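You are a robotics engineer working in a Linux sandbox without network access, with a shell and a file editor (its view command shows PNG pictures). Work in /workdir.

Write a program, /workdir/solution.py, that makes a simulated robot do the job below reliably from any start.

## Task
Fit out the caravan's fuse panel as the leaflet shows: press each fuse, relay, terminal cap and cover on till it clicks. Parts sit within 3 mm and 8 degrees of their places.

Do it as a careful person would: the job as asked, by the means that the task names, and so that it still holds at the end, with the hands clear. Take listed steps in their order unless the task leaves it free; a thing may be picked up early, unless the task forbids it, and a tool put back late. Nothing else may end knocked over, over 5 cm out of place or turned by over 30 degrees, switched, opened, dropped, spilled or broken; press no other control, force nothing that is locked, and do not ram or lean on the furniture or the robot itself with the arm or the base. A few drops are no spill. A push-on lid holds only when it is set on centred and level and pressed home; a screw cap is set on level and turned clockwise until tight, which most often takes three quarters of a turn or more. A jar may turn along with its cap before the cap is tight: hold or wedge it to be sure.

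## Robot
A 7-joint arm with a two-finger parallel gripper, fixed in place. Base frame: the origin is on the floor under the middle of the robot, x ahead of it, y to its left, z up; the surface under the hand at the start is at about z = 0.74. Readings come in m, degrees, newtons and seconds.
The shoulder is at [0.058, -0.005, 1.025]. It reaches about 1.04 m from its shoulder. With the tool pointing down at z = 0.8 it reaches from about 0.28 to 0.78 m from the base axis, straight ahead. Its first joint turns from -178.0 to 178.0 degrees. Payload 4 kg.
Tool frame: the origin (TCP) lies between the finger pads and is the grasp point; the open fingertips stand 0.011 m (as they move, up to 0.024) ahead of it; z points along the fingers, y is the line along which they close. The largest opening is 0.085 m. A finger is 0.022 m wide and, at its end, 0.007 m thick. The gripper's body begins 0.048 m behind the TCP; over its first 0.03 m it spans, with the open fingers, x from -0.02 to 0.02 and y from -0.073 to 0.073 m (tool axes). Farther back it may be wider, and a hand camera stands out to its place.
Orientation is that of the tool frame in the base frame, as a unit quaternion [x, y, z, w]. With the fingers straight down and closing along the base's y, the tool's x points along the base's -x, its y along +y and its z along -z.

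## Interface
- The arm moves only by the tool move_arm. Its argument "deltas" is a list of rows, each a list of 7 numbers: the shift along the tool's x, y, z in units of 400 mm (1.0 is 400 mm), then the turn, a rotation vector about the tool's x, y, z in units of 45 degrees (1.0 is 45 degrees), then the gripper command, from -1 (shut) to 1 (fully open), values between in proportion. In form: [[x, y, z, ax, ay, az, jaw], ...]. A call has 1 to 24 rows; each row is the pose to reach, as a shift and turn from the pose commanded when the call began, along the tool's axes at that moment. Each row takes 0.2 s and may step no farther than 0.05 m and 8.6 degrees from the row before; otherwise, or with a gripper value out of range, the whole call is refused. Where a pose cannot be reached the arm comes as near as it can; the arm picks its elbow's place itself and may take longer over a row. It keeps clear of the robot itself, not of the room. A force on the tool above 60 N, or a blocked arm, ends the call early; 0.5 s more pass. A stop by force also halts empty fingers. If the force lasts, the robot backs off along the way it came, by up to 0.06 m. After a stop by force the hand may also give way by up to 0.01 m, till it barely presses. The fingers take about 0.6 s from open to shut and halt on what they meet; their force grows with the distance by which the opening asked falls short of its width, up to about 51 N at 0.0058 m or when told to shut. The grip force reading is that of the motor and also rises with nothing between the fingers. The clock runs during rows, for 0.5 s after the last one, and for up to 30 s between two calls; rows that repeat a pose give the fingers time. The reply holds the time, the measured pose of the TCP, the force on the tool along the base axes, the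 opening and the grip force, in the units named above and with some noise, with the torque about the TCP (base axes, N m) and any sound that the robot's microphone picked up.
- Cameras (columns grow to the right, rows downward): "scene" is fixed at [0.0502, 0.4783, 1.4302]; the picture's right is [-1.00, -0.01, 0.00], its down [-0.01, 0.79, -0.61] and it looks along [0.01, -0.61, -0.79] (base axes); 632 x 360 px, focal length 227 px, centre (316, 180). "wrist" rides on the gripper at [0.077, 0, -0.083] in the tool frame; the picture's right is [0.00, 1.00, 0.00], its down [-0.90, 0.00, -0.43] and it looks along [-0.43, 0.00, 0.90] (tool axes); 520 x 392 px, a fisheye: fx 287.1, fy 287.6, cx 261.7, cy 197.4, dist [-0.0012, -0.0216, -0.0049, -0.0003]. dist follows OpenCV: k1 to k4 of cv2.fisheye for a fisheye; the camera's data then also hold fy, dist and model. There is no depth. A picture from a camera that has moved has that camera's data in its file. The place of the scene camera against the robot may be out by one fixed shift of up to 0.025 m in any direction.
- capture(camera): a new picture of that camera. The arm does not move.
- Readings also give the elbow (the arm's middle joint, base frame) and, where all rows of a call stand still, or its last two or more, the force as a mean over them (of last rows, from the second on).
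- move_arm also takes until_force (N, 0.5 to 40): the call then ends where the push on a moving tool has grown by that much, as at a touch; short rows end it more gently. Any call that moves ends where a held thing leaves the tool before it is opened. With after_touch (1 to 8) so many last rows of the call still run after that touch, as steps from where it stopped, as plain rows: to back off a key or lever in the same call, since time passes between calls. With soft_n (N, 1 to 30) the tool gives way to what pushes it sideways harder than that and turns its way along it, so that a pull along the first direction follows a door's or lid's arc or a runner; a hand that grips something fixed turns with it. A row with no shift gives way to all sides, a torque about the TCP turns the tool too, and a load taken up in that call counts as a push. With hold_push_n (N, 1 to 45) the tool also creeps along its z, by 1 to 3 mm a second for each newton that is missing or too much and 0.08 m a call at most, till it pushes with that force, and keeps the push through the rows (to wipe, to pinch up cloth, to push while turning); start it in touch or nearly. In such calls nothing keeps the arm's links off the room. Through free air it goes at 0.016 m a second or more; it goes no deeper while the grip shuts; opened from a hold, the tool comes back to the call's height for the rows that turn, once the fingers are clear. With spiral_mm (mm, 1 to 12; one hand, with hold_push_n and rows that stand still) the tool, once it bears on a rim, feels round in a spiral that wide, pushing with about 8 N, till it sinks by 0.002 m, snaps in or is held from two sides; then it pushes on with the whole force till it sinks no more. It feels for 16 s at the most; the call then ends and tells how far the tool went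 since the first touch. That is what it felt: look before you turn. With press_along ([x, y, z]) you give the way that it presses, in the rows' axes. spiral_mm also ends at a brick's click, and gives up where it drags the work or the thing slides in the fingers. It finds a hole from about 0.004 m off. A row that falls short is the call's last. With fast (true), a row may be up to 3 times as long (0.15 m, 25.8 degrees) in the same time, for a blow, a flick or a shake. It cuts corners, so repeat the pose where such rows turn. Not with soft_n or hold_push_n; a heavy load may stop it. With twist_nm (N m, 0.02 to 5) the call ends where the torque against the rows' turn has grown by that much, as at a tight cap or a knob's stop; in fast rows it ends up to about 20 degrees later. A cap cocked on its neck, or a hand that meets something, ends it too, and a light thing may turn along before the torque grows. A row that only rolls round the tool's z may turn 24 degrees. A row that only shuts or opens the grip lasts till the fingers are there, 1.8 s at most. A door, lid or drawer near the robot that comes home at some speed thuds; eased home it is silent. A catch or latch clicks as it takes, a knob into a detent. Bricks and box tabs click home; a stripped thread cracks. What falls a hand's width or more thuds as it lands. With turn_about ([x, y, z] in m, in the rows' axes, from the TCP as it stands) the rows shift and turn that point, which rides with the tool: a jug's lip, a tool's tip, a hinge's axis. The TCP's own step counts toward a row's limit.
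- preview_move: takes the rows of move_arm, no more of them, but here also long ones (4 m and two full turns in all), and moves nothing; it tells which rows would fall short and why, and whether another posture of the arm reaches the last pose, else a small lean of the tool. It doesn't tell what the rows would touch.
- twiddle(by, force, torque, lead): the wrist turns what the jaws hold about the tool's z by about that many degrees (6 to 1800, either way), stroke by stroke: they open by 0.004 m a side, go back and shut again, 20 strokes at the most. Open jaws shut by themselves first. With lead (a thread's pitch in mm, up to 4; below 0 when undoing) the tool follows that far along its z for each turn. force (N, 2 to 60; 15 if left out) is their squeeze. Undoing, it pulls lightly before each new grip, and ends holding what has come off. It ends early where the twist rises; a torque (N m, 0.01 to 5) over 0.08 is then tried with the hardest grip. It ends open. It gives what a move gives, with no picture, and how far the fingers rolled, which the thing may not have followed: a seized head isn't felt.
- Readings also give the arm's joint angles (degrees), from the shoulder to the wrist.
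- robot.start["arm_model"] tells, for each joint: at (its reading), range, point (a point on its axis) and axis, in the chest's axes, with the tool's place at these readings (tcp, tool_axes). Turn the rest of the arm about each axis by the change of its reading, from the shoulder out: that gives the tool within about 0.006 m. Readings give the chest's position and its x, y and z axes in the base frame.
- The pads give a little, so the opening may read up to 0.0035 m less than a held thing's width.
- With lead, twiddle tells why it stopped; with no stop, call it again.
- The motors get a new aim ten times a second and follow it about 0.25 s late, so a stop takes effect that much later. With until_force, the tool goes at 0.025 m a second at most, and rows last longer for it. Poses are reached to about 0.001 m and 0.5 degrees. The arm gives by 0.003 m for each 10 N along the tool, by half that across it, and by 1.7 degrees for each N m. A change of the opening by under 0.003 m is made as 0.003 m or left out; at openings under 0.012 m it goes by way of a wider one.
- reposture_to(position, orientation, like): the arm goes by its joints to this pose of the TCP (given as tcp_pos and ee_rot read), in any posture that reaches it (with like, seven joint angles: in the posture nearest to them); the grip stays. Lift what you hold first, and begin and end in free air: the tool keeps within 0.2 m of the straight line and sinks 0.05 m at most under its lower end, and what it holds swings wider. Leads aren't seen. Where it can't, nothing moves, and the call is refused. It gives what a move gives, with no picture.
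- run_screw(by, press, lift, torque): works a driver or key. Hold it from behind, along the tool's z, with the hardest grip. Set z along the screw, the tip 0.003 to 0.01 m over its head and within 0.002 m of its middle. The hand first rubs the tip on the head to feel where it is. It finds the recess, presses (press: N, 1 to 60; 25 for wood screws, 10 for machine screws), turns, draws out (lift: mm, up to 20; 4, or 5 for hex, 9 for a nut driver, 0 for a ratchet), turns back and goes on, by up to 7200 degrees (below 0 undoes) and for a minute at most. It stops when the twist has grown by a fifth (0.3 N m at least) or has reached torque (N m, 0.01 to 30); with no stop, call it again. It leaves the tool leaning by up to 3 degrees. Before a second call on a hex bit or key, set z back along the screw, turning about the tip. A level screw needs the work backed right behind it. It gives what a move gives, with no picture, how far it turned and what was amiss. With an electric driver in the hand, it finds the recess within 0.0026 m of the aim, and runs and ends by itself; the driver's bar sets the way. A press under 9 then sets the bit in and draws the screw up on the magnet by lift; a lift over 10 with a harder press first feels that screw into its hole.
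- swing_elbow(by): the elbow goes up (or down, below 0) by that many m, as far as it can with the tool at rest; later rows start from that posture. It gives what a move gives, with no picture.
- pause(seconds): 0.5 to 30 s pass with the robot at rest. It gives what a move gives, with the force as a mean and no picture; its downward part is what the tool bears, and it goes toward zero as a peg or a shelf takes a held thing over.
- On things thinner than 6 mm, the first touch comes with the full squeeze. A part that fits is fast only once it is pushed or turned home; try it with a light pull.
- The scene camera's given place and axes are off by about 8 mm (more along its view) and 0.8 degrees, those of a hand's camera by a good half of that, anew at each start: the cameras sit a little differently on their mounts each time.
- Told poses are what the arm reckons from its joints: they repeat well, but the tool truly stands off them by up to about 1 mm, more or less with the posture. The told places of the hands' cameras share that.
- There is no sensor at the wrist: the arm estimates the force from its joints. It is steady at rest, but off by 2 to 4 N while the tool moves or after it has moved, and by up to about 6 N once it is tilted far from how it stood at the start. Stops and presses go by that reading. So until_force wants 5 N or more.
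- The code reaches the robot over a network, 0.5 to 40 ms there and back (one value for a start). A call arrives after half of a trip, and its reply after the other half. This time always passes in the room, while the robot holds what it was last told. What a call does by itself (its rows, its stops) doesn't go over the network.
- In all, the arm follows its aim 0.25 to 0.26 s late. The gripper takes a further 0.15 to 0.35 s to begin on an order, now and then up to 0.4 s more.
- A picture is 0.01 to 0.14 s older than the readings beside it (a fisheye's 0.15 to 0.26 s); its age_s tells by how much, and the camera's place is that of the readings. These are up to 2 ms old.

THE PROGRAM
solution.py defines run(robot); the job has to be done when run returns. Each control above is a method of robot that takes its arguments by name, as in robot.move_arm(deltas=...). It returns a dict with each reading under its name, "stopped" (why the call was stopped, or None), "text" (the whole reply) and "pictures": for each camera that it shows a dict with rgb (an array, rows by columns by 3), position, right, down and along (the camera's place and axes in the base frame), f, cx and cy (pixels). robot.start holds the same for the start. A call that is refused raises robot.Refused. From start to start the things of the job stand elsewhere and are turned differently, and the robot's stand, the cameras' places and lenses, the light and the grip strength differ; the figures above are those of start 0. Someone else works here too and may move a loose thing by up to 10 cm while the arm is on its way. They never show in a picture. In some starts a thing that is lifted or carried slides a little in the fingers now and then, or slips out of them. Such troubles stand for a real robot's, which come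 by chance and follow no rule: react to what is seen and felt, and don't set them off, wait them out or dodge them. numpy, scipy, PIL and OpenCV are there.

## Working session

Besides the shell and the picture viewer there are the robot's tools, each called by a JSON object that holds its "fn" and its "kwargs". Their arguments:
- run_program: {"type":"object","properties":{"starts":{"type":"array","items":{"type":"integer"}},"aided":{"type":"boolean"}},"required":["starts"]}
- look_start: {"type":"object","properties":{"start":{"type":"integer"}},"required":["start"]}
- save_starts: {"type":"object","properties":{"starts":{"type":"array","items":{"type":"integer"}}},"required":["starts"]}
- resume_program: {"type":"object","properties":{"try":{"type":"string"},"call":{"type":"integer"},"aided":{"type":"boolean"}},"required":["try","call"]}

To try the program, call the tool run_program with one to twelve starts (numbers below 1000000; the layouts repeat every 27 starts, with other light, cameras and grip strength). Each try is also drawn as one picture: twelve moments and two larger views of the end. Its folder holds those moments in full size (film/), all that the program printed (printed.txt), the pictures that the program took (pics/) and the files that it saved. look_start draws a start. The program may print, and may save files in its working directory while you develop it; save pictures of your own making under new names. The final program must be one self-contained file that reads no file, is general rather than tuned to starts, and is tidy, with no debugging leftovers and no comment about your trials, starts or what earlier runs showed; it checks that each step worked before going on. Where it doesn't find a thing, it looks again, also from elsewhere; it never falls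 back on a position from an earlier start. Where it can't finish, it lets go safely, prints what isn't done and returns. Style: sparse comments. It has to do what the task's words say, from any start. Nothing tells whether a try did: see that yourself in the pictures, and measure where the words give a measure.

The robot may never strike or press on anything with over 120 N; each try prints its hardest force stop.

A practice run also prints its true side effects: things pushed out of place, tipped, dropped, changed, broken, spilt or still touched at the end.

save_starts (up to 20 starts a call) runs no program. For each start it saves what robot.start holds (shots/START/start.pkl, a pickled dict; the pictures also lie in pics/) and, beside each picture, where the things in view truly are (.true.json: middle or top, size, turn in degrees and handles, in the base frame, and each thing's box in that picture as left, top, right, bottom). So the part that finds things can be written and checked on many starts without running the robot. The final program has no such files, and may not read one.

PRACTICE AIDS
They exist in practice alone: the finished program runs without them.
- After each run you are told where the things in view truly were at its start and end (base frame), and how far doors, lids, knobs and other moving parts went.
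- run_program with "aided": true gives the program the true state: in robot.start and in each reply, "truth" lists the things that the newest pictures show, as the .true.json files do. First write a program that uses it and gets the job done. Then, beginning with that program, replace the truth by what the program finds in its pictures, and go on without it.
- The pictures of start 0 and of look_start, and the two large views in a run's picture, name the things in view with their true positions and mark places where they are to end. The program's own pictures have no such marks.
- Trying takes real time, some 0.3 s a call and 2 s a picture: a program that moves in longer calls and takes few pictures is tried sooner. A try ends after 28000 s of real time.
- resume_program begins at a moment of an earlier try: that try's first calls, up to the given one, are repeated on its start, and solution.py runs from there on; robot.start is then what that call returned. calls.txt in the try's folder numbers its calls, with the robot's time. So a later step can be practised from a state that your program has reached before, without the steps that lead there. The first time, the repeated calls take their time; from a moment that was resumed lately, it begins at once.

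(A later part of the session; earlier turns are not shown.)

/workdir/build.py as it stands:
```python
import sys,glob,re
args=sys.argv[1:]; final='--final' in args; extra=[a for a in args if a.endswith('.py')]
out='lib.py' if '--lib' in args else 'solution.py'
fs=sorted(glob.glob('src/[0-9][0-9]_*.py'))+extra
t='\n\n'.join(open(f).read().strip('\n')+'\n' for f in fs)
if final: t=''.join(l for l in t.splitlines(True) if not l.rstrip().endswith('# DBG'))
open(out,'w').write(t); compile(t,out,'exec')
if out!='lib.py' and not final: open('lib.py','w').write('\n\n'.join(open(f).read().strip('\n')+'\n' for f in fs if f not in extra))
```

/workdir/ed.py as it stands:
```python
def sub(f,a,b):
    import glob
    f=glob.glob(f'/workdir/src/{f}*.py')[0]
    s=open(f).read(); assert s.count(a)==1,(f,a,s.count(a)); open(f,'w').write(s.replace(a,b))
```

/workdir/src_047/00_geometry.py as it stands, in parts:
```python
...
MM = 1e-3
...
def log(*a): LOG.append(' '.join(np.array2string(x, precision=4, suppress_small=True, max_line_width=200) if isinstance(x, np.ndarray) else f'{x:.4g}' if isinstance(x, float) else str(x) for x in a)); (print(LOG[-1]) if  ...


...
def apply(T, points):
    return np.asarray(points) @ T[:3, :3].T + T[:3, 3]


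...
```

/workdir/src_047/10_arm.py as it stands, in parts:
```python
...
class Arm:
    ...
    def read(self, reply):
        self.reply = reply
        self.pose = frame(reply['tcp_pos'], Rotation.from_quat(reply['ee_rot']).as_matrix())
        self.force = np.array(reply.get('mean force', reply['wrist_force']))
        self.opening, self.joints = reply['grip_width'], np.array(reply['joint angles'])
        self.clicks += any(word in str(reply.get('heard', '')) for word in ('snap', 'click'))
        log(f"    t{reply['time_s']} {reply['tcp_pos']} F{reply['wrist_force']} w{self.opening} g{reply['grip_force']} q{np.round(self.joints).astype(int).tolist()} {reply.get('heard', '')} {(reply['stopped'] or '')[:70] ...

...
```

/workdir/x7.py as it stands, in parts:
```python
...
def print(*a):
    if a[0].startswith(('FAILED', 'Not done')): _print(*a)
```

```bash
cd /workdir && grep -n -A12 "def as_lump" src/50_scene.py; grep -n -A6 "def lies_square" src/50_scene.py; python3 - <<'EOF'
import glob,re,numpy as np,collections
C=collections.defaultdict(collections.Counter)
for d in sorted(glob.glob('runs/0[234]*_start*')):
    if int(d[5:8])<27: continue
    try: L=open(d+'/log.txt').read().splitlines()
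    except: continue
    for i,l in enumerate(L):
        if l.startswith('  grasp') and ('lump' in l or 'axis 2' in l):
            r=next((L[j] for j in range(i,max(i-5,0),-1) if 'refit' in L[j]),None)
            if not r: continue
            p=[float(v) for v in re.search(r'at \[([^\]]*)\]',r).group(1).split()]
            kind=r.split(' at ')[0].split()[-1]
            nxt=next((x for x in L[i+1:i+40] if 'TROUBLE' in x or 'set down' in x or 'touched' in x),'')
            res='ok' if 'TROUBLE' not in nxt else ' '.join(nxt.split()[-2:])
            where='panel' if p[2]>0.768 else 'far' if np.hypot(p[0]-.058,p[1])>0.72 else 'near'
            C[(kind,'lump' if 'lump' in l else 'axis2',where)][res]+=1
        if l.startswith('  drag'):
            p=np.array([float(v) for v in re.search(r'at \[([^\]]*)\]',l).group(1).split()])
            sh=np.array([float(v) for v in re.findall(r'\[([^\]]*)\]',l)[-1].split()])
            name=l.split(' at ')[0][7:]
            n=next((x for x in L[i+1:i+90] if 'seen '+name in x),None)
            if n:
                q=np.array([float(v) for v in re.search(r'at \[([^\]]*)\]',n).group(1).split()])
                if 'fuse' in name and 'cover' not in name: print(d[5:],name,'r %.2f'%np.hypot(p[0]-.058,p[1]),'z',p[2],'asked %.0f got %.0f'%(np.linalg.norm(sh)*1e3,(q-p)@sh/np.linalg.norm(sh)*1e3))
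for k in sorted(C): print(k,dict(C[k]))
EOF
```

```text
58:    def as_lump(self):
59-        """A round stand-in, which may be gripped from any side."""
60-        points = apply(self.pose, self.shape.points)
61-        (x, y), radius = cv2.minEnclosingCircle((points[:, :2] / MM).astype(np.float32))
62-        disc = np.r_[circle(0, 0, radius, 0, 12), circle(0, 0, radius, self.height / MM, 12)]
63-        return Thing(Shape('lump', [disc], spin=10), self.paint, frame([x * MM, y * MM, self.bottom]))
64-
65-
66-class Scene:
67-    """What is known of the table: the panel, the leaflet, the holders and the parts."""
68-
69-    def __init__(self, panel, views):
70-        self.panel, self.table = panel, panel[2, 3]
51:    def lies_square(self, table):
52-        level = max(np.max(self.shape.ups @ (self.pose @ spin)[2, :3]) for spin in self.shape.spins)
53-        return level > 0.995 and abs(self.bottom - table) < 1.5 * MM
54-
55-    def clouds(self, solid=None):
56-        return [apply(self.pose, cloud) for cloud in (solid or self.shape).clouds]
57-
028_start0 red fuse r 0.60 z 0.7426 asked 50 got 49
028_start0 orange fuse r 0.65 z 0.7426 asked 50 got 46
028_start14 red fuse r 0.40 z 0.7426 asked 50 got 50
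028_start14 orange fuse r 0.60 z 0.7426 asked 50 got 43
028_start16 red fuse r 0.47 z 0.7426 asked 50 got 43
028_start16 orange fuse r 0.46 z 0.7426 asked 50 got 48
030_start25 blue fuse r 0.52 z 0.7426 asked 40 got 43
047_start159 orange fuse r 0.74 z 0.7426 asked 70 got 35
('cap', 'axis2', 'near') {'ok': 2, 'the fingers': 1}
('cover', 'axis2', 'far') {'on something': 4, 'it squarely': 5}
('cover', 'axis2', 'near') {'ok': 10, 'it squarely': 1}
('cover', 'axis2', 'panel') {'it squarely': 1, 'ok': 3}
('fuse', 'axis2', 'far') {'ok': 20, 'the fingers': 1}
('fuse', 'axis2', 'near') {'the fingers': 5, 'ok': 67, 'it squarely': 5}
('fuse', 'axis2', 'panel') {'it squarely': 4, 'ok': 8}
('fuse', 'lump', 'far') {'ok': 14, 'it squarely': 16, 'the fingers': 3}
('fuse', 'lump', 'near') {'ok': 10, 'the fingers': 2, 'it squarely': 4, 'on something': 1}
('fuse', 'lump', 'panel') {'ok': 12, 'it squarely': 1}
('relay', 'axis2', 'far') {'ok': 3}
('relay', 'axis2', 'near') {'ok': 9, 'the fingers': 3}
('relay', 'axis2', 'panel') {'ok': 3, 'it squarely': 2, 'on something': 7, 'the fingers': 1}
('relay', 'lump', 'panel') {'ok': 3, 'on something': 2}
```

```bash
cd /workdir && python3 - <<'EOF'
import glob,re,numpy as np,collections
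R=[]
for d in sorted(glob.glob('runs/0[234]*_start*')):
    if int(d[5:8])<27: continue
    try: L=open(d+'/log.txt').read().splitlines()
    except: continue
    for i,l in enumerate(L):
        if l.startswith('  grasp') and 'lump' in l:
            r=next((L[j] for j in range(i,max(i-5,0),-1) if 'refit' in L[j]),None)
            if not r or ' fuse at' not in r: continue
            p=np.array([float(v) for v in re.search(r'at \[([^\]]*)\]',r).group(1).split()])
            if p[2]>0.744: continue
            yaw=float(re.search(r'yaw ([-\d.]+)',r).group(1))
            t=np.array([float(v) for v in re.search(r'\[([^\]]*)\]',l).group(1).split()])
            roll=float(re.search(r'roll ([-\d.]+)',l).group(1)); lean=float(re.search(r'lean ([-\d.]+)',l).group(1))
            twist=roll+np.degrees(np.arctan2(t[1]+.005,t[0]-.058))
            mis=(twist-yaw+180)%360-180
            k=next((j for j in range(i,i+25) if 'height at grasp' in L[j]),None)
            if k is None: continue
            w=re.search(r' w([\d.]+) g([\d.]+)',L[k+1])
            nxt=next((x for x in L[i+1:i+40] if 'TROUBLE' in x or 'set down' in x or 'touched' in x),'')
            res='ok' if 'TROUBLE' not in nxt else ' '.join(nxt.split()[-2:])
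            m=abs(mis); m=min(m,180-m)
            R.append((round(m),round(mis),lean,'%.2f'%np.hypot(p[0]-.058,p[1]),w and w.groups(),res,d[5:]))
for r in sorted(R): print(*r)
EOF
```

```text
Traceback (most recent call last):
  File "<stdin>", line 25, in <module>
TypeError: '<' not supported between instances of 'tuple' and 'NoneType'
```

```bash
cd /workdir && cat > e51.py <<'EOF'
import glob,re,numpy as np,collections,sys
R=[]
for d in sorted(glob.glob('runs/0[2-9]*_start*')):
    if int(d[5:8])<int(sys.argv[1]): continue
    try: L=open(d+'/log.txt').read().splitlines()
    except: continue
    for i,l in enumerate(L):
        if l.startswith('  grasp') and 'lump' in l:
            r=next((L[j] for j in range(i,max(i-5,0),-1) if 'refit' in L[j]),None)
            if not r or ' fuse at' not in r: continue
            p=np.array([float(v) for v in re.search(r'at \[([^\]]*)\]',r).group(1).split()])
            if p[2]>0.744: continue
            yaw=float(re.search(r'yaw ([-\d.]+)',r).group(1))
            t=np.array([float(v) for v in re.search(r'\[([^\]]*)\]',l).group(1).split()])
            roll=float(re.search(r'roll ([-\d.]+)',l).group(1)); lean=float(re.search(r'lean ([-\d.]+)',l).group(1))
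            twist=roll+np.degrees(np.arctan2(t[1]+.005,t[0]-.058))
            mis=(twist-yaw+180)%360-180
            k=next((j for j in range(i,i+25) if 'height at grasp' in L[j]),None)
            if k is None: continue
            w=re.search(r' w([\d.]+) g([\d.]+)',L[k+1])
            nxt=next((x for x in L[i+1:i+40] if 'TROUBLE' in x or 'set down' in x or 'touched' in x),'')
            res='ok' if 'TROUBLE' not in nxt else ' '.join(nxt.split()[-2:])
            m=abs(mis); m=min(m,180-m)
            R.append((round(m),lean,'%.2f'%np.hypot(p[0]-.058,p[1]),' '.join(w.groups()) if w else '',res,d[5:]))
for r in sorted(R): print(*r)
EOF
python3 e51.py 27
```

```text
13 0.0 0.51 0.0192 37.2 ok 042_start119
14 0.0 0.51 0.0196 26.5 ok 045_start146
16 0.0 0.51 0.0191 22.5 ok 031_start92
17 0.0 0.55 0.0203 23.6 ok 042_start120
30 0.0 0.71 0.0231 47.5 ok 047_start159
33 36.0 0.89 0.0228 43.1 ok 030_start28
33 36.0 0.89 0.0228 45.1 ok 027_start1
35 0.0 0.52 0.014 6.3 it squarely 030_start25
36 0.0 0.52 0.0144 11.0 ok 029_start79
37 36.0 0.82 0.0229 42.7 ok 044_start130
42 0.0 0.52 0.0248 58.1 the fingers 035_start106
43 0.0 0.55 0.0139 0.4 it squarely 042_start120
44 24.0 0.73 0.0228 50.1 ok 035_start112
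44 24.0 0.73 0.0229 41.7 ok 045_start139
45 0.0 0.52  on something 035_start106
45 0.0 0.52 0.0248 35.9 ok 044_start133
45 0.0 0.52 0.0248 52.3 ok 047_start160
52 0.0 0.62 0.014 0.2 it squarely 045_start143
53 0.0 0.62 0.0145 9.5 the fingers 029_start89
53 0.0 0.62 0.0192 27.4 ok 042_start116
55 12.0 0.73 0.0148 1.9 it squarely 029_start85
56 24.0 0.81 0.0141 1.1 it squarely 044_start130
56 24.0 0.81 0.0144 0.1 it squarely 047_start157
56 24.0 0.82 0.0 41.1 it squarely 027_start22
58 25.0 0.77 0.0128 50.7 ok 027_start15
60 25.0 0.77 0.0145 1.0 it squarely 031_start96
65 36.0 0.78 0.0192 21.7 ok 031_start99
66 24.0 0.82 0.0192 19.3 ok 035_start103
68 0.0 0.41 0.0192 49.6 ok 027_start22
69 24.0 0.77 0.0143 0.7 it squarely 047_start153
69 24.0 0.79 0.0192 17.3 ok 047_start153
69 48.0 0.78 0.0151 1.1 it squarely 047_start153
70 24.0 0.78 0.0188 26.0 ok 030_start18
70 24.0 0.81 0.0143 0.9 it squarely 044_start130
70 24.0 0.81 0.0144 0.6 it squarely 031_start93
70 24.0 0.81 0.0188 25.0 ok 045_start147
70 24.0 0.81 0.0189 56.7 ok 027_start39
70 24.0 0.81 0.0191 21.3 ok 042_start120
70 24.0 0.81 0.0192 27.6 the fingers 030_start39
71 25.0 0.77 0.0187 25.3 the fingers 031_start96
78 12.0 0.77 0.014 1.6 it squarely 047_start150
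79 12.0 0.77 0.0144 0.2 it squarely 042_start123
80 24.0 0.81 0.0141 0.0 it squarely 044_start130
83 24.0 0.78 0.0149 0.1 it squarely 047_start153
84 24.0 0.81 0.0134 53.9 the fingers 027_start22
87 36.0 0.77 0.0128 46.2 ok 027_start18
87 36.0 0.77 0.014 0.5 it squarely 047_start153
88 36.0 0.77 0.0133 5.5 it squarely 030_start18
89 36.0 0.77 0.0132 7.0 it squarely 031_start99
```

```bash
cd /workdir && grep -n "breadth" src/*.py; sed -n 31,50p src/50_scene.py
```

```text
src/50_scene.py:44:    def breadth(self):
src/70_job.py:250:        narrowest = grasp.width if grasp.shape is part.shape else part.breadth
    @property
    def middle(self):
        return apply(self.pose, self.shape.middle)

    @property
    def bottom(self):
        return apply(self.pose, self.shape.points)[:, 2].min()

    @property
    def height(self):
        return np.ptp(apply(self.pose, self.shape.points)[:, 2])

    @property
    def breadth(self):
        return min(cv2.minAreaRect((apply(self.pose, self.shape.points)[:, :2] / MM).astype(np.float32))[1]) * MM

    def across(self, tool):
        """The thing's width along the line on which the fingers close."""
        return np.ptp(apply(self.pose, self.shape.points) @ tool[:3, 1])
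```

```bash
cd /workdir && python3 - <<'EOF'
from ed import sub
sub('50','''        return min(cv2.minAreaRect((apply(self.pose, self.shape.points)[:, :2] / MM).astype(np.float32))[1]) * MM
''','''        """The body's least width as seen from above; blades may pass under a finger."""
        footprint = apply(self.pose, self.shape.body.points)[:, :2] / MM
        return min(cv2.minAreaRect(footprint.astype(np.float32))[1]) * MM
''')
EOF
python3 build.py
```

```text
(no output)
```

{"fn": "run_program", "kwargs": {"starts": [162,163,164,165,166,167,169,170,174,177,180,184]}}

```text
start 162: the program ran to its end; ended at 936 s after 738 calls; force stops 0; side effects: none; picture: runs/048_start162/film.png
truly, at the start (base frame, m): red fuse middle [0.688, -0.188, 0.743], turned -164.0 degrees; blue fuse middle [0.599, 0.294, 0.743], turned -170.0 degrees; red fuse middle [0.653, 0.106, 0.743], turned -177.0 degrees; yellow fuse middle [0.745, -0.314, 0.743], turned -52.0 degrees; blue fuse middle [0.557, -0.43, 0.743], turned 55.0 degrees; green fuse middle [0.495, 0.427, 0.743], turned 151.0 degrees; orange fuse middle [0.661, -0.479, 0.743], turned -16.0 degrees; yellow fuse middle [0.427, 0.044, 0.743], turned -107.0 degrees; red fuse middle [0.466, -0.292, 0.743], turned 98.0 degrees; black relay middle [0.581, -0.173, 0.748], turned 75.0 degrees; purple relay middle [0.667, -0.235, 0.748], turned 174.0 degrees; black relay middle [0.632, -0.152, 0.748], turned -103.0 degrees; red terminal cap middle [0.676, -0.128, 0.751], turned 165.0 degrees; black terminal cap middle [0.718, -0.451, 0.751], turned 107.0 degrees; fuse cover middle [0.666, -0.016, 0.752], turned 78.0 degrees; fuse cover middle [0.7, 0.387, 0.752], turned 16.0 degrees
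truly, at the end (base frame, m): red fuse middle [0.58, 0.03, 0.779], turned 90.0 degrees; orange fuse middle [0.58, 0.082, 0.779], turned -90.0 degrees; blue fuse middle [0.58, 0.056, 0.779], turned -90.0 degrees; red fuse middle [0.58, 0.108, 0.78], turned -90.0 degrees; yellow fuse middle [0.52, 0.03, 0.779], turned -90.0 degrees; blue fuse middle [0.52, 0.108, 0.779], turned -90.0 degrees; green fuse middle [0.52, 0.082, 0.779], turned -90.0 degrees; orange fuse middle [0.52, 0.056, 0.779], turned -90.0 degrees; yellow fuse middle [0.58, 0.004, 0.778], turned -90.0 degrees; red fuse middle [0.52, 0.004, 0.778], turned -90.0 degrees; black relay middle [0.506, -0.051, 0.787], turned -90.0 degrees; purple relay middle [0.55, -0.052, 0.787], turned -90.0 degrees; black relay middle [0.594, -0.052, 0.787], turned -90.0 degrees; red terminal cap middle [0.58, -0.108, 0.779], turned 147.0 degrees; black terminal cap middle [0.52, -0.108, 0.779], turned 87.0 degrees; fuse cover middle [0.58, 0.056, 0.781], turned 90.0 degrees
blue fuse in place 3 of the back row: the part slipped out of the fingers
red fuse in place 4 of the back row: the part slipped out of the fingers
Every part has clicked home.

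start 163: the program ran to its end; ended at 933 s after 698 calls; force stops 0; side effects: none; picture: runs/048_start163/film.png
truly, at the start (base frame, m): red fuse middle [0.287, -0.338, 0.743], turned 101.0 degrees; orange fuse middle [0.622, -0.431, 0.743], turned -43.0 degrees; blue fuse middle [0.543, -0.466, 0.743], turned -52.0 degrees; red fuse middle [0.576, -0.148, 0.743], turned 77.0 degrees; yellow fuse middle [0.262, -0.866, 0.743], turned -122.0 degrees; blue fuse middle [0.22, -0.683, 0.743], turned 125.0 degrees; green fuse middle [0.475, -0.207, 0.743], turned -109.0 degrees; orange fuse middle [0.512, -0.54, 0.743], turned 64.0 degrees; red fuse middle [0.357, -0.552, 0.743], turned -128.0 degrees; black relay middle [0.366, -0.776, 0.748], turned 102.0 degrees; purple relay middle [0.252, -0.447, 0.748], turned 114.0 degrees; black relay middle [0.442, -0.572, 0.748], turned -2.0 degrees; red terminal cap middle [0.196, -0.722, 0.751], turned -65.0 degrees; black terminal cap middle [0.2, -0.389, 0.751], turned -44.0 degrees; fuse cover middle [0.776, -0.275, 0.752], turned 48.0 degrees; fuse cover middle [0.679, -0.277, 0.752], turned -136.0 degrees
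truly, at the end (base frame, m): red fuse middle [0.441, -0.365, 0.779], turned -135.0 degrees; orange fuse middle [0.538, -0.352, 0.779], turned -135.0 degrees; blue fuse middle [0.52, -0.37, 0.779], turned -135.0 degrees; red fuse middle [0.557, -0.334, 0.779], turned -135.0 degrees; yellow fuse middle [0.459, -0.346, 0.779], turned -135.0 degrees; blue fuse middle [0.514, -0.291, 0.779], turned -135.0 degrees; green fuse middle [0.496, -0.309, 0.779], turned -135.0 degrees; orange fuse middle [0.478, -0.328, 0.779], turned -135.0 degrees; yellow fuse middle [0.483, -0.407, 0.779], turned -135.0 degrees; red fuse middle [0.502, -0.389, 0.779], turned -135.0 degrees; black relay middle [0.391, -0.394, 0.787], turned -135.0 degrees; purple relay middle [0.423, -0.425, 0.787], turned -135.0 degrees; black relay middle [0.454, -0.456, 0.787], turned -135.0 degrees; red terminal cap middle [0.404, -0.486, 0.779], turned -75.0 degrees; black terminal cap middle [0.362, -0.444, 0.779], turned -31.0 degrees; fuse cover middle [0.478, -0.328, 0.781], turned 45.0 degrees
cover of the front row: there is no free way
Every part has clicked home.

start 164: the program ran to its end; ended at 901 s after 691 calls; force stops 0; side effects: none; picture: runs/048_start164/film.png
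truly, at the start (base frame, m): red fuse middle [0.282, -0.379, 0.743], turned 42.0 degrees; orange fuse middle [0.684, -0.294, 0.743], turned -6.0 degrees; blue fuse middle [0.642, -0.08, 0.743], turned 91.0 degrees; red fuse middle [0.58, -0.208, 0.743], turned -7.0 degrees; yellow fuse middle [0.375, -0.332, 0.743], turned 112.0 degrees; blue fuse middle [0.43, -0.528, 0.743], turned 140.0 degrees; green fuse middle [0.746, -0.037, 0.743], turned 101.0 degrees; orange fuse middle [0.317, -0.424, 0.743], turned 127.0 degrees; yellow fuse middle [0.601, -0.408, 0.743], turned -47.0 degrees; red fuse middle [0.403, -0.278, 0.743], turned -58.0 degrees; black relay middle [0.224, -0.441, 0.748], turned 12.0 degrees; purple relay middle [0.438, -0.677, 0.748], turned 91.0 degrees; black relay middle [0.345, -0.709, 0.748], turned 82.0 degrees; red terminal cap middle [0.259, -0.65, 0.751], turned -12.0 degrees; black terminal cap middle [0.117, -0.603, 0.751], turned 169.0 degrees; fuse cover middle [0.722, -0.193, 0.752], turned -152.0 degrees
truly, at the end (base frame, m): red fuse middle [0.476, -0.329, 0.779], turned -135.0 degrees; orange fuse middle [0.574, -0.317, 0.779], turned -135.0 degrees; blue fuse middle [0.55, -0.256, 0.779], turned -135.0 degrees; red fuse middle [0.592, -0.298, 0.779], turned -135.0 degrees; yellow fuse middle [0.495, -0.311, 0.779], turned -135.0 degrees; blue fuse middle [0.555, -0.335, 0.779], turned -135.0 degrees; green fuse middle [0.531, -0.274, 0.779], turned -135.0 degrees; orange fuse middle [0.513, -0.293, 0.779], turned -135.0 degrees; yellow fuse middle [0.519, -0.372, 0.779], turned -135.0 degrees; red fuse middle [0.537, -0.353, 0.779], turned -135.0 degrees; black relay middle [0.489, -0.421, 0.787], turned -135.0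 degrees; purple relay middle [0.458, -0.39, 0.787], turned -135.0 degrees; black relay middle [0.427, -0.359, 0.787], turned -135.0 degrees; red terminal cap middle [0.44, -0.451, 0.779], turned -16.0 degrees; black terminal cap middle [0.397, -0.409, 0.779], turned -180.0 degrees; fuse cover middle [0.556, -0.335, 0.781], turned -135.0 degrees
Every part has clicked home.

start 165: the program ran to its end; ended at 957 s after 721 calls; force stops 0; side effects: none; picture: runs/048_start165/film.png
truly, at the start (base frame, m): red fuse middle [0.671, -0.18, 0.743], turned 101.0 degrees; orange fuse middle [0.542, 0.346, 0.743], turned -114.0 degrees; blue fuse middle [0.4, 0.313, 0.743], turned 71.0 degrees; red fuse middle [0.494, 0.431, 0.743], turned 27.0 degrees; yellow fuse middle [0.363, -0.236, 0.743], turned -139.0 degrees; blue fuse middle [0.591, -0.448, 0.743], turned -146.0 degrees; green fuse middle [0.71, 0.097, 0.743], turned 93.0 degrees; orange fuse middle [0.406, -0.035, 0.743], turned 104.0 degrees; yellow fuse middle [0.39, 0.058, 0.743], turned 40.0 degrees; red fuse middle [0.667, -0.458, 0.743], turned -137.0 degrees; black relay middle [0.668, -0.02, 0.748], turned 86.0 degrees; purple relay middle [0.744, -0.228, 0.748], turned 63.0 degrees; black relay middle [0.614, -0.379, 0.748], turned 27.0 degrees; red terminal cap middle [0.548, -0.401, 0.751], turned 33.0 degrees; black terminal cap middle [0.473, -0.153, 0.751], turned -97.0 degrees; fuse cover middle [0.607, 0.276, 0.752], turned -81.0 degrees
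truly, at the end (base frame, m): red fuse middle [0.58, 0.08, 0.779], turned -90.0 degrees; blue fuse middle [0.58, 0.106, 0.779], turned -90.0 degrees; yellow fuse middle [0.52, 0.08, 0.779], turned -90.0 degrees; blue fuse middle [0.52, 0.158, 0.778], turned -90.0 degrees; green fuse middle [0.52, 0.132, 0.778], turned -90.0 degrees; orange fuse middle [0.52, 0.106, 0.779], turned -90.0 degrees; yellow fuse middle [0.58, 0.054, 0.779], turned -90.0 degrees; red fuse middle [0.52, 0.054, 0.778], turned -90.0 degrees; black relay middle [0.594, -0.002, 0.787], turned -90.0 degrees; purple relay middle [0.55, -0.002, 0.787], turned -90.0 degrees; black relay middle [0.506, -0.002, 0.787], turned -90.0 degrees; red terminal cap middle [0.58, -0.058, 0.779], turned 46.0 degrees; black terminal cap middle [0.52, -0.058, 0.779], turned -105.0 degrees; fuse cover middle [0.58, 0.106, 0.781], turned -90.0 degrees; fuse cover middle [0.52, 0.106, 0.781], turned -90.0 degrees; fuse holder middle [0.428, 0.337, 0.746], turned -85.0 degrees
Every part has clicked home.

start 166: the program ran to its end; ended at 911 s after 689 calls; force stops 0; side effects: none; picture: runs/048_start166/film.png
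truly, at the start (base frame, m): red fuse middle [0.438, -0.096, 0.743], turned -6.0 degrees; orange fuse middle [0.772, 0.167, 0.743], turned -93.0 degrees; blue fuse middle [0.407, 0.265, 0.743], turned -14.0 degrees; red fuse middle [0.437, 0.213, 0.743], turned -94.0 degrees; yellow fuse middle [0.725, -0.263, 0.743], turned 29.0 degrees; blue fuse middle [0.406, 0.024, 0.743], turned 162.0 degrees; green fuse middle [0.414, 0.081, 0.743], turned 26.0 degrees; orange fuse middle [0.356, -0.319, 0.743], turned -38.0 degrees; yellow fuse middle [0.752, 0.389, 0.743], turned 63.0 degrees; red fuse middle [0.67, -0.319, 0.743], turned 115.0 degrees; black relay middle [0.567, -0.444, 0.748], turned -103.0 degrees; purple relay middle [0.705, -0.155, 0.748], turned 8.0 degrees; black relay middle [0.435, -0.023, 0.748], turned -12.0 degrees; red terminal cap middle [0.655, -0.168, 0.751], turned -34.0 degrees; black terminal cap middle [0.464, -0.26, 0.751], turned 36.0 degrees; fuse cover middle [0.589, 0.446, 0.752], turned -146.0 degrees
truly, at the end (base frame, m): red fuse middle [0.58, 0.03, 0.779], turned -90.0 degrees; orange fuse middle [0.58, 0.082, 0.779], turned -90.0 degrees; blue fuse middle [0.52, 0.108, 0.779], turned -90.0 degrees; red fuse middle [0.58, 0.108, 0.78], turned -90.0 degrees; yellow fuse middle [0.58, 0.004, 0.779], turned -90.0 degrees; blue fuse middle [0.58, 0.056, 0.779], turned -90.0 degrees; green fuse middle [0.519, 0.082, 0.779], turned -90.0 degrees; orange fuse middle [0.52, 0.056, 0.779], turned -90.0 degrees; yellow fuse middle [0.52, 0.03, 0.779], turned -90.0 degrees; red fuse middle [0.52, 0.004, 0.779], turned -90.0 degrees; black relay middle [0.506, -0.052, 0.787], turned -90.0 degrees; purple relay middle [0.55,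 -0.052, 0.787], turned -90.0 degrees; black relay middle [0.594, -0.052, 0.787], turned -90.0 degrees; red terminal cap middle [0.58, -0.108, 0.779], turned -56.0 degrees; black terminal cap middle [0.52, -0.108, 0.779], turned 38.0 degrees; fuse cover middle [0.52, 0.056, 0.781], turned 90.0 degrees
red fuse in place 5 of the front row: the part slipped out of the fingers
Every part has clicked home.

start 167: the program ran to its end; ended at 938 s after 729 calls; force stops 0; side effects: none; picture: runs/048_start167/film.png
truly, at the start (base frame, m): red fuse middle [0.035, -0.611, 0.743], turned -171.0 degrees; orange fuse middle [0.548, -0.19, 0.743], turned 138.0 degrees; blue fuse middle [0.385, -0.309, 0.743], turned 157.0 degrees; red fuse middle [0.461, -0.165, 0.743], turned 83.0 degrees; yellow fuse middle [0.347, -0.268, 0.743], turned -166.0 degrees; blue fuse middle [0.635, -0.398, 0.743], turned -28.0 degrees; green fuse middle [0.627, -0.029, 0.743], turned -44.0 degrees; orange fuse middle [0.278, -0.373, 0.743], turned 66.0 degrees; yellow fuse middle [0.438, -0.109, 0.743], turned -106.0 degrees; red fuse middle [0.151, -0.657, 0.743], turned 115.0 degrees; black relay middle [0.326, -0.326, 0.748], turned -166.0 degrees; purple relay middle [0.487, -0.547, 0.748], turned -61.0 degrees; black relay middle [0.546, -0.498, 0.748], turned -12.0 degrees; red terminal cap middle [0.236, -0.465, 0.751], turned -44.0 degrees; black terminal cap middle [0.254, -0.292, 0.751], turned 153.0 degrees; fuse cover middle [0.646, -0.286, 0.752], turned 28.0 degrees
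truly, at the end (base frame, m): red fuse middle [0.441, -0.365, 0.779], turned -135.0 degrees; orange fuse middle [0.539, -0.352, 0.779], turned -135.0 degrees; blue fuse middle [0.515, -0.291, 0.778], turned -135.0 degrees; red fuse middle [0.557, -0.334, 0.778], turned -135.0 degrees; yellow fuse middle [0.483, -0.407, 0.779], turned -135.0 degrees; blue fuse middle [0.52, -0.37, 0.779], turned -135.0 degrees; green fuse middle [0.496, -0.31, 0.78], turned -135.0 degrees; orange fuse middle [0.478, -0.328, 0.779], turned -135.0 degrees; yellow fuse middle [0.46, -0.347, 0.779], turned -135.0 degrees; red fuse middle [0.502, -0.388, 0.779], turned -135.0 degrees; black relay middle [0.391, -0.394, 0.787], turned -135.0 degrees; purple relay middle [0.423, -0.425, 0.787], turned -135.0 degrees; black relay middle [0.454, -0.457, 0.787], turned -135.0 degrees; red terminal cap middle [0.404, -0.486, 0.779], turned -59.0 degrees; black terminal cap middle [0.362, -0.444, 0.779], turned 126.0 degrees; fuse cover middle [0.52, -0.371, 0.781], turned 45.0 degrees
green fuse in place 2 of the front row: the fingers did not close on it squarely
green fuse in place 2 of the front row: the part slipped out of the fingers
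Every part has clicked home.

start 169: the program ran to its end; ended at 929 s after 708 calls; force stops 0; side effects: none; picture: runs/048_start169/film.png
truly, at the start (base frame, m): red fuse middle [0.44, -0.164, 0.743], turned 133.0 degrees; orange fuse middle [0.555, 0.137, 0.743], turned 95.0 degrees; blue fuse middle [0.679, -0.082, 0.743], turned -119.0 degrees; red fuse middle [0.766, 0.227, 0.743], turned 86.0 degrees; yellow fuse middle [0.708, -0.184, 0.743], turned 108.0 degrees; blue fuse middle [0.489, -0.544, 0.743], turned 58.0 degrees; green fuse middle [0.649, 0.24, 0.743], turned 134.0 degrees; orange fuse middle [0.695, -0.505, 0.743], turned -157.0 degrees; yellow fuse middle [0.438, 0.059, 0.743], turned -163.0 degrees; red fuse middle [0.378, -0.121, 0.743], turned 91.0 degrees; black relay middle [0.566, -0.582, 0.748], turned -108.0 degrees; purple relay middle [0.635, -0.09, 0.748], turned 81.0 degrees; black relay middle [0.629, -0.212, 0.748], turned -88.0 degrees; red terminal cap middle [0.737, -0.353, 0.751], turned -132.0 degrees; black terminal cap middle [0.369, -0.507, 0.751], turned -21.0 degrees; fuse cover middle [0.648, 0.321, 0.752], turned -32.0 degrees
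truly, at the end (base frame, m): red fuse middle [0.58, -0.02, 0.779], turned -90.0 degrees; orange fuse middle [0.58, 0.032, 0.779], turned -90.0 degrees; blue fuse middle [0.58, 0.006, 0.778], turned -90.0 degrees; red fuse middle [0.58, 0.058, 0.78], turned -90.0 degrees; yellow fuse middle [0.52, -0.02, 0.78], turned -90.0 degrees; blue fuse middle [0.52, 0.058, 0.778], turned -90.0 degrees; green fuse middle [0.52, 0.032, 0.779], turned -90.0 degrees; orange fuse middle [0.52, 0.006, 0.779], turned -90.0 degrees; yellow fuse middle [0.58, -0.046, 0.779], turned -90.0 degrees; red fuse middle [0.52, -0.046, 0.779], turned -90.0 degrees; black relay middle [0.506, -0.102, 0.787], turned -90.0 degrees; purple relay middle [0.55, -0.102, 0.787], turned -90.0 degrees; black relay middle [0.594, -0.102, 0.787], turned -90.0 degrees; red terminal cap middle [0.58, -0.158, 0.779], turned -166.0 degrees; black terminal cap middle [0.52, -0.158, 0.779], turned 5.0 degrees; fuse cover middle [0.52, 0.006, 0.781], turned -90.0 degrees
Every part has clicked home.

start 170: the program ran to its end; ended at 1048 s after 772 calls; force stops 0; side effects: none; picture: runs/048_start170/film.png
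truly, at the start (base frame, m): red fuse middle [0.179, -0.512, 0.743], turned -24.0 degrees; orange fuse middle [0.637, -0.087, 0.743], turned -135.0 degrees; blue fuse middle [0.331, -0.365, 0.743], turned -103.0 degrees; red fuse middle [0.722, 0.02, 0.743], turned 156.0 degrees; yellow fuse middle [0.195, -0.69, 0.743], turned -130.0 degrees; blue fuse middle [0.359, -0.31, 0.743], turned -112.0 degrees; green fuse middle [0.679, -0.198, 0.743], turned 82.0 degrees; orange fuse middle [0.272, -0.585, 0.743], turned -176.0 degrees; yellow fuse middle [0.493, -0.2, 0.743], turned 125.0 degrees; red fuse middle [0.374, -0.674, 0.743], turned -91.0 degrees; black relay middle [0.579, -0.467, 0.748], turned -26.0 degrees; purple relay middle [0.359, -0.798, 0.748], turned 29.0 degrees; black relay middle [0.607, -0.419, 0.748], turned 8.0 degrees; red terminal cap middle [0.441, -0.547, 0.751], turned 171.0 degrees; black terminal cap middle [0.236, -0.76, 0.751], turned 149.0 degrees; fuse cover middle [0.567, -0.073, 0.752], turned 43.0 degrees
truly, at the end (base frame, m): red fuse middle [0.477, -0.33, 0.779], turned -135.0 degrees; blue fuse middle [0.55, -0.256, 0.779], turned -135.0 degrees; yellow fuse middle [0.495, -0.311, 0.779], turned -135.0 degrees; blue fuse middle [0.556, -0.335, 0.78], turned -135.0 degrees; green fuse middle [0.531, -0.274, 0.78], turned -135.0 degrees; orange fuse middle [0.513, -0.293, 0.779], turned -135.0 degrees; yellow fuse middle [0.519, -0.372, 0.779], turned -135.0 degrees; red fuse middle [0.537, -0.353, 0.779], turned -135.0 degrees; black relay middle [0.489, -0.421, 0.787], turned -135.0 degrees; purple relay middle [0.458, -0.39, 0.788], turned -135.0 degrees; black relay middle [0.427, -0.359, 0.787], turned -135.0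 degrees; red terminal cap middle [0.44, -0.451, 0.779], turned 150.0 degrees; black terminal cap middle [0.397, -0.409, 0.779], turned 31.0 degrees; fuse cover middle [0.556, -0.335, 0.781], turned 45.0 degrees; fuse cover middle [0.513, -0.293, 0.781], turned 45.0 degrees; fuse holder middle [0.679, -0.134, 0.746], turned -135.0 degrees
yellow fuse in place 4 of the front row: a finger came down on something
black terminal cap: the part slipped out of the fingers
Every part has clicked home.

start 174: the program ran to its end; ended at 1065 s after 788 calls; force stops 0; side effects: none; picture: runs/048_start174/film.png
truly, at the start (base frame, m): red fuse middle [0.441, -0.019, 0.743], turned -77.0 degrees; orange fuse middle [0.319, 0.379, 0.743], turned 52.0 degrees; blue fuse middle [0.669, 0.418, 0.743], turned 78.0 degrees; red fuse middle [0.683, 0.118, 0.743], turned -68.0 degrees; yellow fuse middle [0.647, -0.112, 0.743], turned 102.0 degrees; blue fuse middle [0.396, -0.217, 0.743], turned 137.0 degrees; green fuse middle [0.437, 0.174, 0.743], turned 101.0 degrees; yellow fuse middle [0.725, 0.453, 0.743], turned -70.0 degrees; red fuse middle [0.406, 0.041, 0.743], turned 9.0 degrees; black relay middle [0.663, 0.04, 0.748], turned -88.0 degrees; purple relay middle [0.615, -0.2, 0.753], turned -8.0 degrees; black relay middle [0.451, -0.26, 0.748], turned 174.0 degrees; red terminal cap middle [0.625, -0.318, 0.751], turned -67.0 degrees; black terminal cap middle [0.661, -0.417, 0.751], turned -139.0 degrees; fuse cover middle [0.67, 0.239, 0.752], turned 92.0 degrees; fuse cover middle [0.453, 0.516, 0.752], turned -110.0 degrees
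truly, at the end (base frame, m): red fuse middle [0.58, 0.08, 0.779], turned -90.0 degrees; orange fuse middle [0.58, 0.132, 0.779], turned -90.0 degrees; blue fuse middle [0.58, 0.106, 0.778], turned -90.0 degrees; red fuse middle [0.58, 0.158, 0.779], turned 90.0 degrees; yellow fuse middle [0.58, 0.054, 0.779], turned -90.0 degrees; blue fuse middle [0.521, 0.158, 0.779], turned -90.0 degrees; green fuse middle [0.52, 0.132, 0.778], turned -90.0 degrees; orange fuse middle [0.52, 0.106, 0.779], turned -90.0 degrees; yellow fuse middle [0.521, 0.08, 0.779], turned -90.0 degrees; red fuse middle [0.52, 0.054, 0.779], turned -90.0 degrees; black relay middle [0.594, -0.002, 0.787], turned -90.0 degrees; purple relay middle [0.55, -0.002, 0.787], turned -90.0 degrees; black relay middle [0.506, -0.002, 0.787], turned -90.0 degrees; red terminal cap middle [0.58, -0.058, 0.779], turned -75.0 degrees; black terminal cap middle [0.52, -0.058, 0.779], turned -146.0 degrees; fuse cover middle [0.58, 0.106, 0.781], turned 90.0 degrees
red fuse in place 1 of the back row: it did not click
red fuse in place 4 of the back row: the part slipped out of the fingers
Every part has clicked home.

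start 177: the program ran to its end; ended at 1108 s after 813 calls; force stops 0; side effects: none; picture: runs/048_start177/film.png
truly, at the start (base frame, m): red fuse middle [0.754, 0.083, 0.743], turned 49.0 degrees; orange fuse middle [0.727, 0.157, 0.743], turned -173.0 degrees; blue fuse middle [0.474, 0.095, 0.743], turned -173.0 degrees; red fuse middle [0.697, 0.05, 0.743], turned 139.0 degrees; yellow fuse middle [0.583, -0.405, 0.743], turned 25.0 degrees; green fuse middle [0.524, 0.37, 0.743], turned 43.0 degrees; orange fuse middle [0.772, -0.259, 0.743], turned -122.0 degrees; yellow fuse middle [0.476, 0.282, 0.743], turned -29.0 degrees; red fuse middle [0.472, 0.17, 0.743], turned 68.0 degrees; black relay middle [0.498, -0.219, 0.748], turned 7.0 degrees; purple relay middle [0.703, -0.058, 0.748], turned -154.0 degrees; black relay middle [0.652, -0.381, 0.748], turned 41.0 degrees; red terminal cap middle [0.623, -0.082, 0.751], turned -180.0 degrees; black terminal cap middle [0.723, -0.137, 0.751], turned 15.0 degrees; fuse cover middle [0.674, 0.359, 0.752], turned 69.0 degrees; fuse cover middle [0.82, 0.4, 0.752], turned 147.0 degrees
truly, at the end (base frame, m): red fuse middle [0.57, 0.104, 0.779], turned -90.0 degrees; orange fuse middle [0.63, 0.182, 0.779], turned -90.0 degrees; blue fuse middle [0.63, 0.156, 0.779], turned -90.0 degrees; red fuse middle [0.63, 0.13, 0.78], turned -90.0 degrees; yellow fuse middle [0.57, 0.13, 0.779], turned -90.0 degrees; blue fuse middle [0.57, 0.208, 0.78], turned -90.0 degrees; green fuse middle [0.57, 0.182, 0.778], turned -90.0 degrees; orange fuse middle [0.57, 0.156, 0.779], turned 90.0 degrees; yellow fuse middle [0.63, 0.104, 0.779], turned -90.0 degrees; red fuse middle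 [0.63, 0.208, 0.779], turned -90.0 degrees; black relay middle [0.644, 0.048, 0.787], turned -90.0 degrees; purple relay middle [0.6, 0.049, 0.787], turned -90.0 degrees; black relay middle [0.556, 0.048, 0.787], turned -90.0 degrees; red terminal cap middle [0.63, -0.008, 0.779], turned 147.0 degrees; black terminal cap middle [0.57, -0.008, 0.779], turned -14.0 degrees; fuse cover middle [0.63, 0.156, 0.781], turned 90.0 degrees
orange fuse in place 3 of the front row: the part slipped out of the fingers
black relay in socket 3: the part slipped out of the fingers
cover of the back row: the part slipped out of the fingers
Every part has clicked home.

start 180: the program ran to its end; ended at 885 s after 674 calls; force stops 0; side effects: none; picture: runs/048_start180/film.png
truly, at the start (base frame, m): red fuse middle [0.453, -0.292, 0.743], turned -69.0 degrees; orange fuse middle [0.627, 0.367, 0.743], turned 78.0 degrees; blue fuse middle [0.392, 0.146, 0.743], turned 25.0 degrees; red fuse middle [0.678, 0.157, 0.743], turned 59.0 degrees; yellow fuse middle [0.453, -0.356, 0.743], turned 71.0 degrees; blue fuse middle [0.681, -0.348, 0.743], turned -91.0 degrees; green fuse middle [0.817, 0.128, 0.743], turned 39.0 degrees; orange fuse middle [0.547, -0.462, 0.743], turned -97.0 degrees; yellow fuse middle [0.441, 0.263, 0.743], turned -154.0 degrees; red fuse middle [0.383, -0.461, 0.743], turned 76.0 degrees; black relay middle [0.694, -0.032, 0.748], turned 136.0 degrees; purple relay middle [0.358, -0.318, 0.748], turned 45.0 degrees; black relay middle [0.674, -0.196, 0.748], turned -14.0 degrees; red terminal cap middle [0.684, -0.107, 0.751], turned 170.0 degrees; black terminal cap middle [0.388, -0.382, 0.751], turned -74.0 degrees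; fuse cover middle [0.61, 0.242, 0.752], turned -83.0 degrees
truly, at the end (base frame, m): red fuse middle [0.58, -0.02, 0.779], turned -90.0 degrees; orange fuse middle [0.58, 0.032, 0.779], turned -90.0 degrees; blue fuse middle [0.58, 0.006, 0.779], turned -90.0 degrees; red fuse middle [0.58, 0.058, 0.779], turned -90.0 degrees; yellow fuse middle [0.58, -0.046, 0.779], turned -90.0 degrees; blue fuse middle [0.52, 0.058, 0.78], turned -90.0 degrees; green fuse middle [0.52, 0.032, 0.779], turned -90.0 degrees; orange fuse middle [0.52, 0.006, 0.779], turned -90.0 degrees; yellow fuse middle [0.52, -0.02, 0.779], turned -90.0 degrees; red fuse middle [0.52, -0.046, 0.779], turned -90.0 degrees; black relay middle [0.506, -0.102, 0.787], turned -90.0 degrees; purple relay middle [0.55, -0.102, 0.787], turned -90.0 degrees; black relay middle [0.594, -0.102, 0.787], turned -90.0 degrees; red terminal cap middle [0.58, -0.158, 0.779], turned 150.0 degrees; black terminal cap middle [0.52, -0.158, 0.779], turned -61.0 degrees; fuse cover middle [0.58, 0.006, 0.781], turned -90.0 degrees
Every part has clicked home.

start 184: the program ran to its end; ended at 1043 s after 772 calls; force stops 0; side effects: none; picture: runs/048_start184/film.png
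truly, at the start (base frame, m): red fuse middle [0.391, -0.125, 0.743], turned 159.0 degrees; orange fuse middle [0.45, -0.154, 0.743], turned 15.0 degrees; blue fuse middle [0.333, 0.18, 0.743], turned 48.0 degrees; red fuse middle [0.68, 0.336, 0.743], turned -3.0 degrees; yellow fuse middle [0.674, -0.533, 0.743], turned -126.0 degrees; blue fuse middle [0.701, -0.267, 0.743], turned -13.0 degrees; green fuse middle [0.692, 0.194, 0.743], turned -159.0 degrees; orange fuse middle [0.46, -0.098, 0.743], turned 178.0 degrees; yellow fuse middle [0.445, 0.137, 0.743], turned 99.0 degrees; red fuse middle [0.325, -0.291, 0.743], turned -3.0 degrees; black relay middle [0.619, -0.456, 0.748], turned 7.0 degrees; purple relay middle [0.364, -0.187, 0.748], turned 105.0 degrees; black relay middle [0.685, -0.15, 0.748], turned 84.0 degrees; red terminal cap middle [0.54, -0.477, 0.751], turned -11.0 degrees; black terminal cap middle [0.647, -0.204, 0.751], turned -110.0 degrees; fuse cover middle [0.429, 0.031, 0.752], turned -98.0 degrees
truly, at the end (base frame, m): red fuse middle [0.58, 0.058, 0.779], turned 90.0 degrees; orange fuse middle [0.52, 0.006, 0.779], turned -90.0 degrees; blue fuse middle [0.52, 0.058, 0.779], turned -90.0 degrees; red fuse middle [0.58, -0.02, 0.78], turned -90.0 degrees; yellow fuse middle [0.52, -0.02, 0.779], turned -90.0 degrees; blue fuse middle [0.58, 0.006, 0.779], turned -90.0 degrees; green fuse middle [0.52, 0.032, 0.779], turned -90.0 degrees; orange fuse middle [0.58, 0.032, 0.779], turned -90.0 degrees; yellow fuse middle [0.58, -0.046, 0.779], turned -90.0 degrees; red fuse middle [0.52, -0.046, 0.779], turned -90.0 degrees; black relay middle [0.506, -0.102, 0.787], turned -90.0 degrees; purple relay middle [0.55,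 -0.102, 0.787], turned -90.0 degrees; black relay middle [0.594, -0.102, 0.788], turned -90.0 degrees; red terminal cap middle [0.58, -0.158, 0.779], turned -6.0 degrees; black terminal cap middle [0.52, -0.158, 0.779], turned -128.0 degrees; fuse cover middle [0.58, 0.006, 0.781], turned -90.0 degrees
red fuse in place 1 of the back row: the part slipped out of the fingers
yellow fuse in place 5 of the back row: the fingers did not close on it squarely
Every part has clicked home.
```

```bash
cd /workdir && cp -r src src_048; python3 e51.py 48; python3 e42.py 048; for p in "163:no free way" "174:did not click" "170:came down"; do s=${p%%:*}; k=${p#*:}; echo == $s; n=$(grep -n "$k" runs/048_start$s/log.txt | head -1 | cut -d: -f1); sed -n "$((n-45)),$((n+12))p" runs/048_start$s/log.txt | grep -v "^    t[0-9]\|ended early\|picture" | cut -c1-150 | tail -16; done
```

```text
44 24.0 0.73 0.0232 50.7 ok 048_start166
53 0.0 0.62 0.0192 58.0 ok 048_start170
56 24.0 0.81 0.0192 60.8 ok 048_start184
69 24.0 0.81 0.0132 24.6 ok 048_start174
78 24.0 0.77 0.0129 25.3 ok 048_start177
89 36.0 0.77 0.0127 21.8 ok 048_start180
121 inserts, missed 1 clicked in the grip 79
tool at release [-0.4 -0.1  0.5  1.2  1.2] force [ 6.3  9.8 15.2 19.8 22. ]
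fuse at release [1.  1.5 2.3 3.3 4.4] offset [0.8 1.2 1.8 2.5 3.6] touch [-3.8 -3.2 -2.3 -1.3  0.8]
{'stage': 130, 'direct': 124, 'stage of the fingers': 5, 'direct of the fingers': 2, 'stage on it squarely': 2, 'direct down on something': 1, 'direct did not click': 1}
== 163
  grasp fuse cover direct cost 0.5 axis 1 lean 0 roll -111 [ 0.6777 -0.2783  0.7726] 0.041 False
   height at grasp -0.2846
   held [[1.0, -0.0, 0.0, 0.00016], [-0.0, -1.0, 0.0, 0.0], [0.0, 0.0, -1.0, 0.0323], [0.0, 0.0, 0.0, 1.0]]
   touched -6 over the mouth [0.2 1.1 1.2]
     slide [0. 0. 0.] [0.2 0.7 1.2]
     press [0.2 0.2 1.1] [-1.  -3.5  6.2]
     press [0.1 0.1 0.9] [-1.1 -4.4 10. ]
     press [ 0.6  0.2 -0.1] [ 1.7 -6.6  9.9]
  END cover of the back row height 0 clicks 1
SEAT cover of the front row 872.4
   seen clear fuse cover at [ 0.7752 -0.2752  0.7525] yaw 48.2 up [0. 0. 1.] q 0.97 n 31066
   refit clear fuse cover at [ 0.7744 -0.2759  0.7525] yaw 48.1 up [0. 0. 1.] q 0.95 n 6855 moved [-0.7987 -0.705   0.    ]
  grasp fuse cover direct cost 4.4 axis 1 lean 28 roll -109 [ 0.7592 -0.2931  0.775 ] 0.041 False
   height at grasp 0.4118
  TROUBLE cover of the front row there is no free way
   set down at height 0.3002
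== 174
     slide [ 2.6 -0.   0. ] [ 0.2 -0.8  5.2]
     press [-0.2 -0.3  5.2] [1.8 0.8 7.5]
     press [-0.1 -0.2  5.1] [ 2.1  0.1 11.9]
     press [-0.  -0.2  5.1] [ 1.  -0.3 15.2]
     press [ 0.1 -0.3  5. ] [ 1.7  0.3 19.2]
     press [ 0.2 -0.2  4.9] [ 1.8 -0.6 22.7]
     press [ 0.3 -0.2  4.8] [ 2.3 -0.9 25.9]
     press [ 0.5 -0.3  4.4] [-0.2 -1.5 31.1]
     press [ 0.6 -0.3  4.3] [ 1.2 -0.5 33.3]
     press [ 5.3 -0.3 -0.3] [ 1.3 -4.9 30.9]
   top felt -3.2
  END red fuse in place 1 of the back row height -3.2 clicks 0
  TROUBLE red fuse in place 1 of the back row it did not click
   seen red fuse at [0.5808 0.1635 0.7798] yaw 89.7 up [ 1.   -0.06  0.01] q 0.93 n 2593
   refit red fuse at [0.5809 0.1632 0.7798] yaw 87.6 up [ 1.   -0.06  0.01] q 0.93 n 634 moved [-0.0147 -0.3102  0.    ]
  grasp fuse to stage cost 1.9 axis 1 lean 0 roll -109 [0.5808 0.1602 0.8006] 0.0291 True
== 170
     press [-0.2 -0.7  2.1] [ 2.7 -2.  11.5]
     press [-0.1 -0.9 -0.5] [ 2.9 -2.4 13.1]
  END orange fuse in place 3 of the front row height 0 clicks 1
SEAT yellow fuse in place 4 of the front row 493.7
   seen yellow fuse at [ 0.1949 -0.6907  0.7426] yaw -130.1 up [1.   0.   0.05] q 0.92 n 1439
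   refit yellow fuse at [ 0.1951 -0.69    0.7426] yaw -129.4 up [1.   0.   0.05] q 0.85 n 595 moved [0.2   0.791 0.   ]
  grasp fuse to stage cost 1.5 axis 1 lean 0 roll -51 [ 0.197  -0.6876  0.7643] 0.0291 True
   height at grasp -0.6945
   set down at height -0.09455
   refit yellow fuse at [ 0.4116 -0.2578  0.7426] yaw -114.3 up [1.   0.   0.05] q 0.85 n 555 moved [-0.8196 -1.7589  0.    ]
  grasp fuse direct cost 6.7 axis 1 lean 65 roll -81 [ 0.4211 -0.2369  0.7602] 0.0291 True
   height at grasp 22.16
  TROUBLE yellow fuse in place 4 of the front row a finger came down on something
   seen yellow fuse at [ 0.412  -0.2565  0.7426] yaw -114.1 up [1.   0.   0.05] q 0.84 n 1468
   refit yellow fuse at [ 0.4116 -0.2576  0.7426] yaw -114.3 up [1.   0.   0.05] q 0.83 n 553 moved [-0.3101 -1.084   0.    ]
  grasp fuse direct cost 8.7 axis 1 lean 65 roll -81 [ 0.4211 -0.2366  0.7602] 0.0291 True
```

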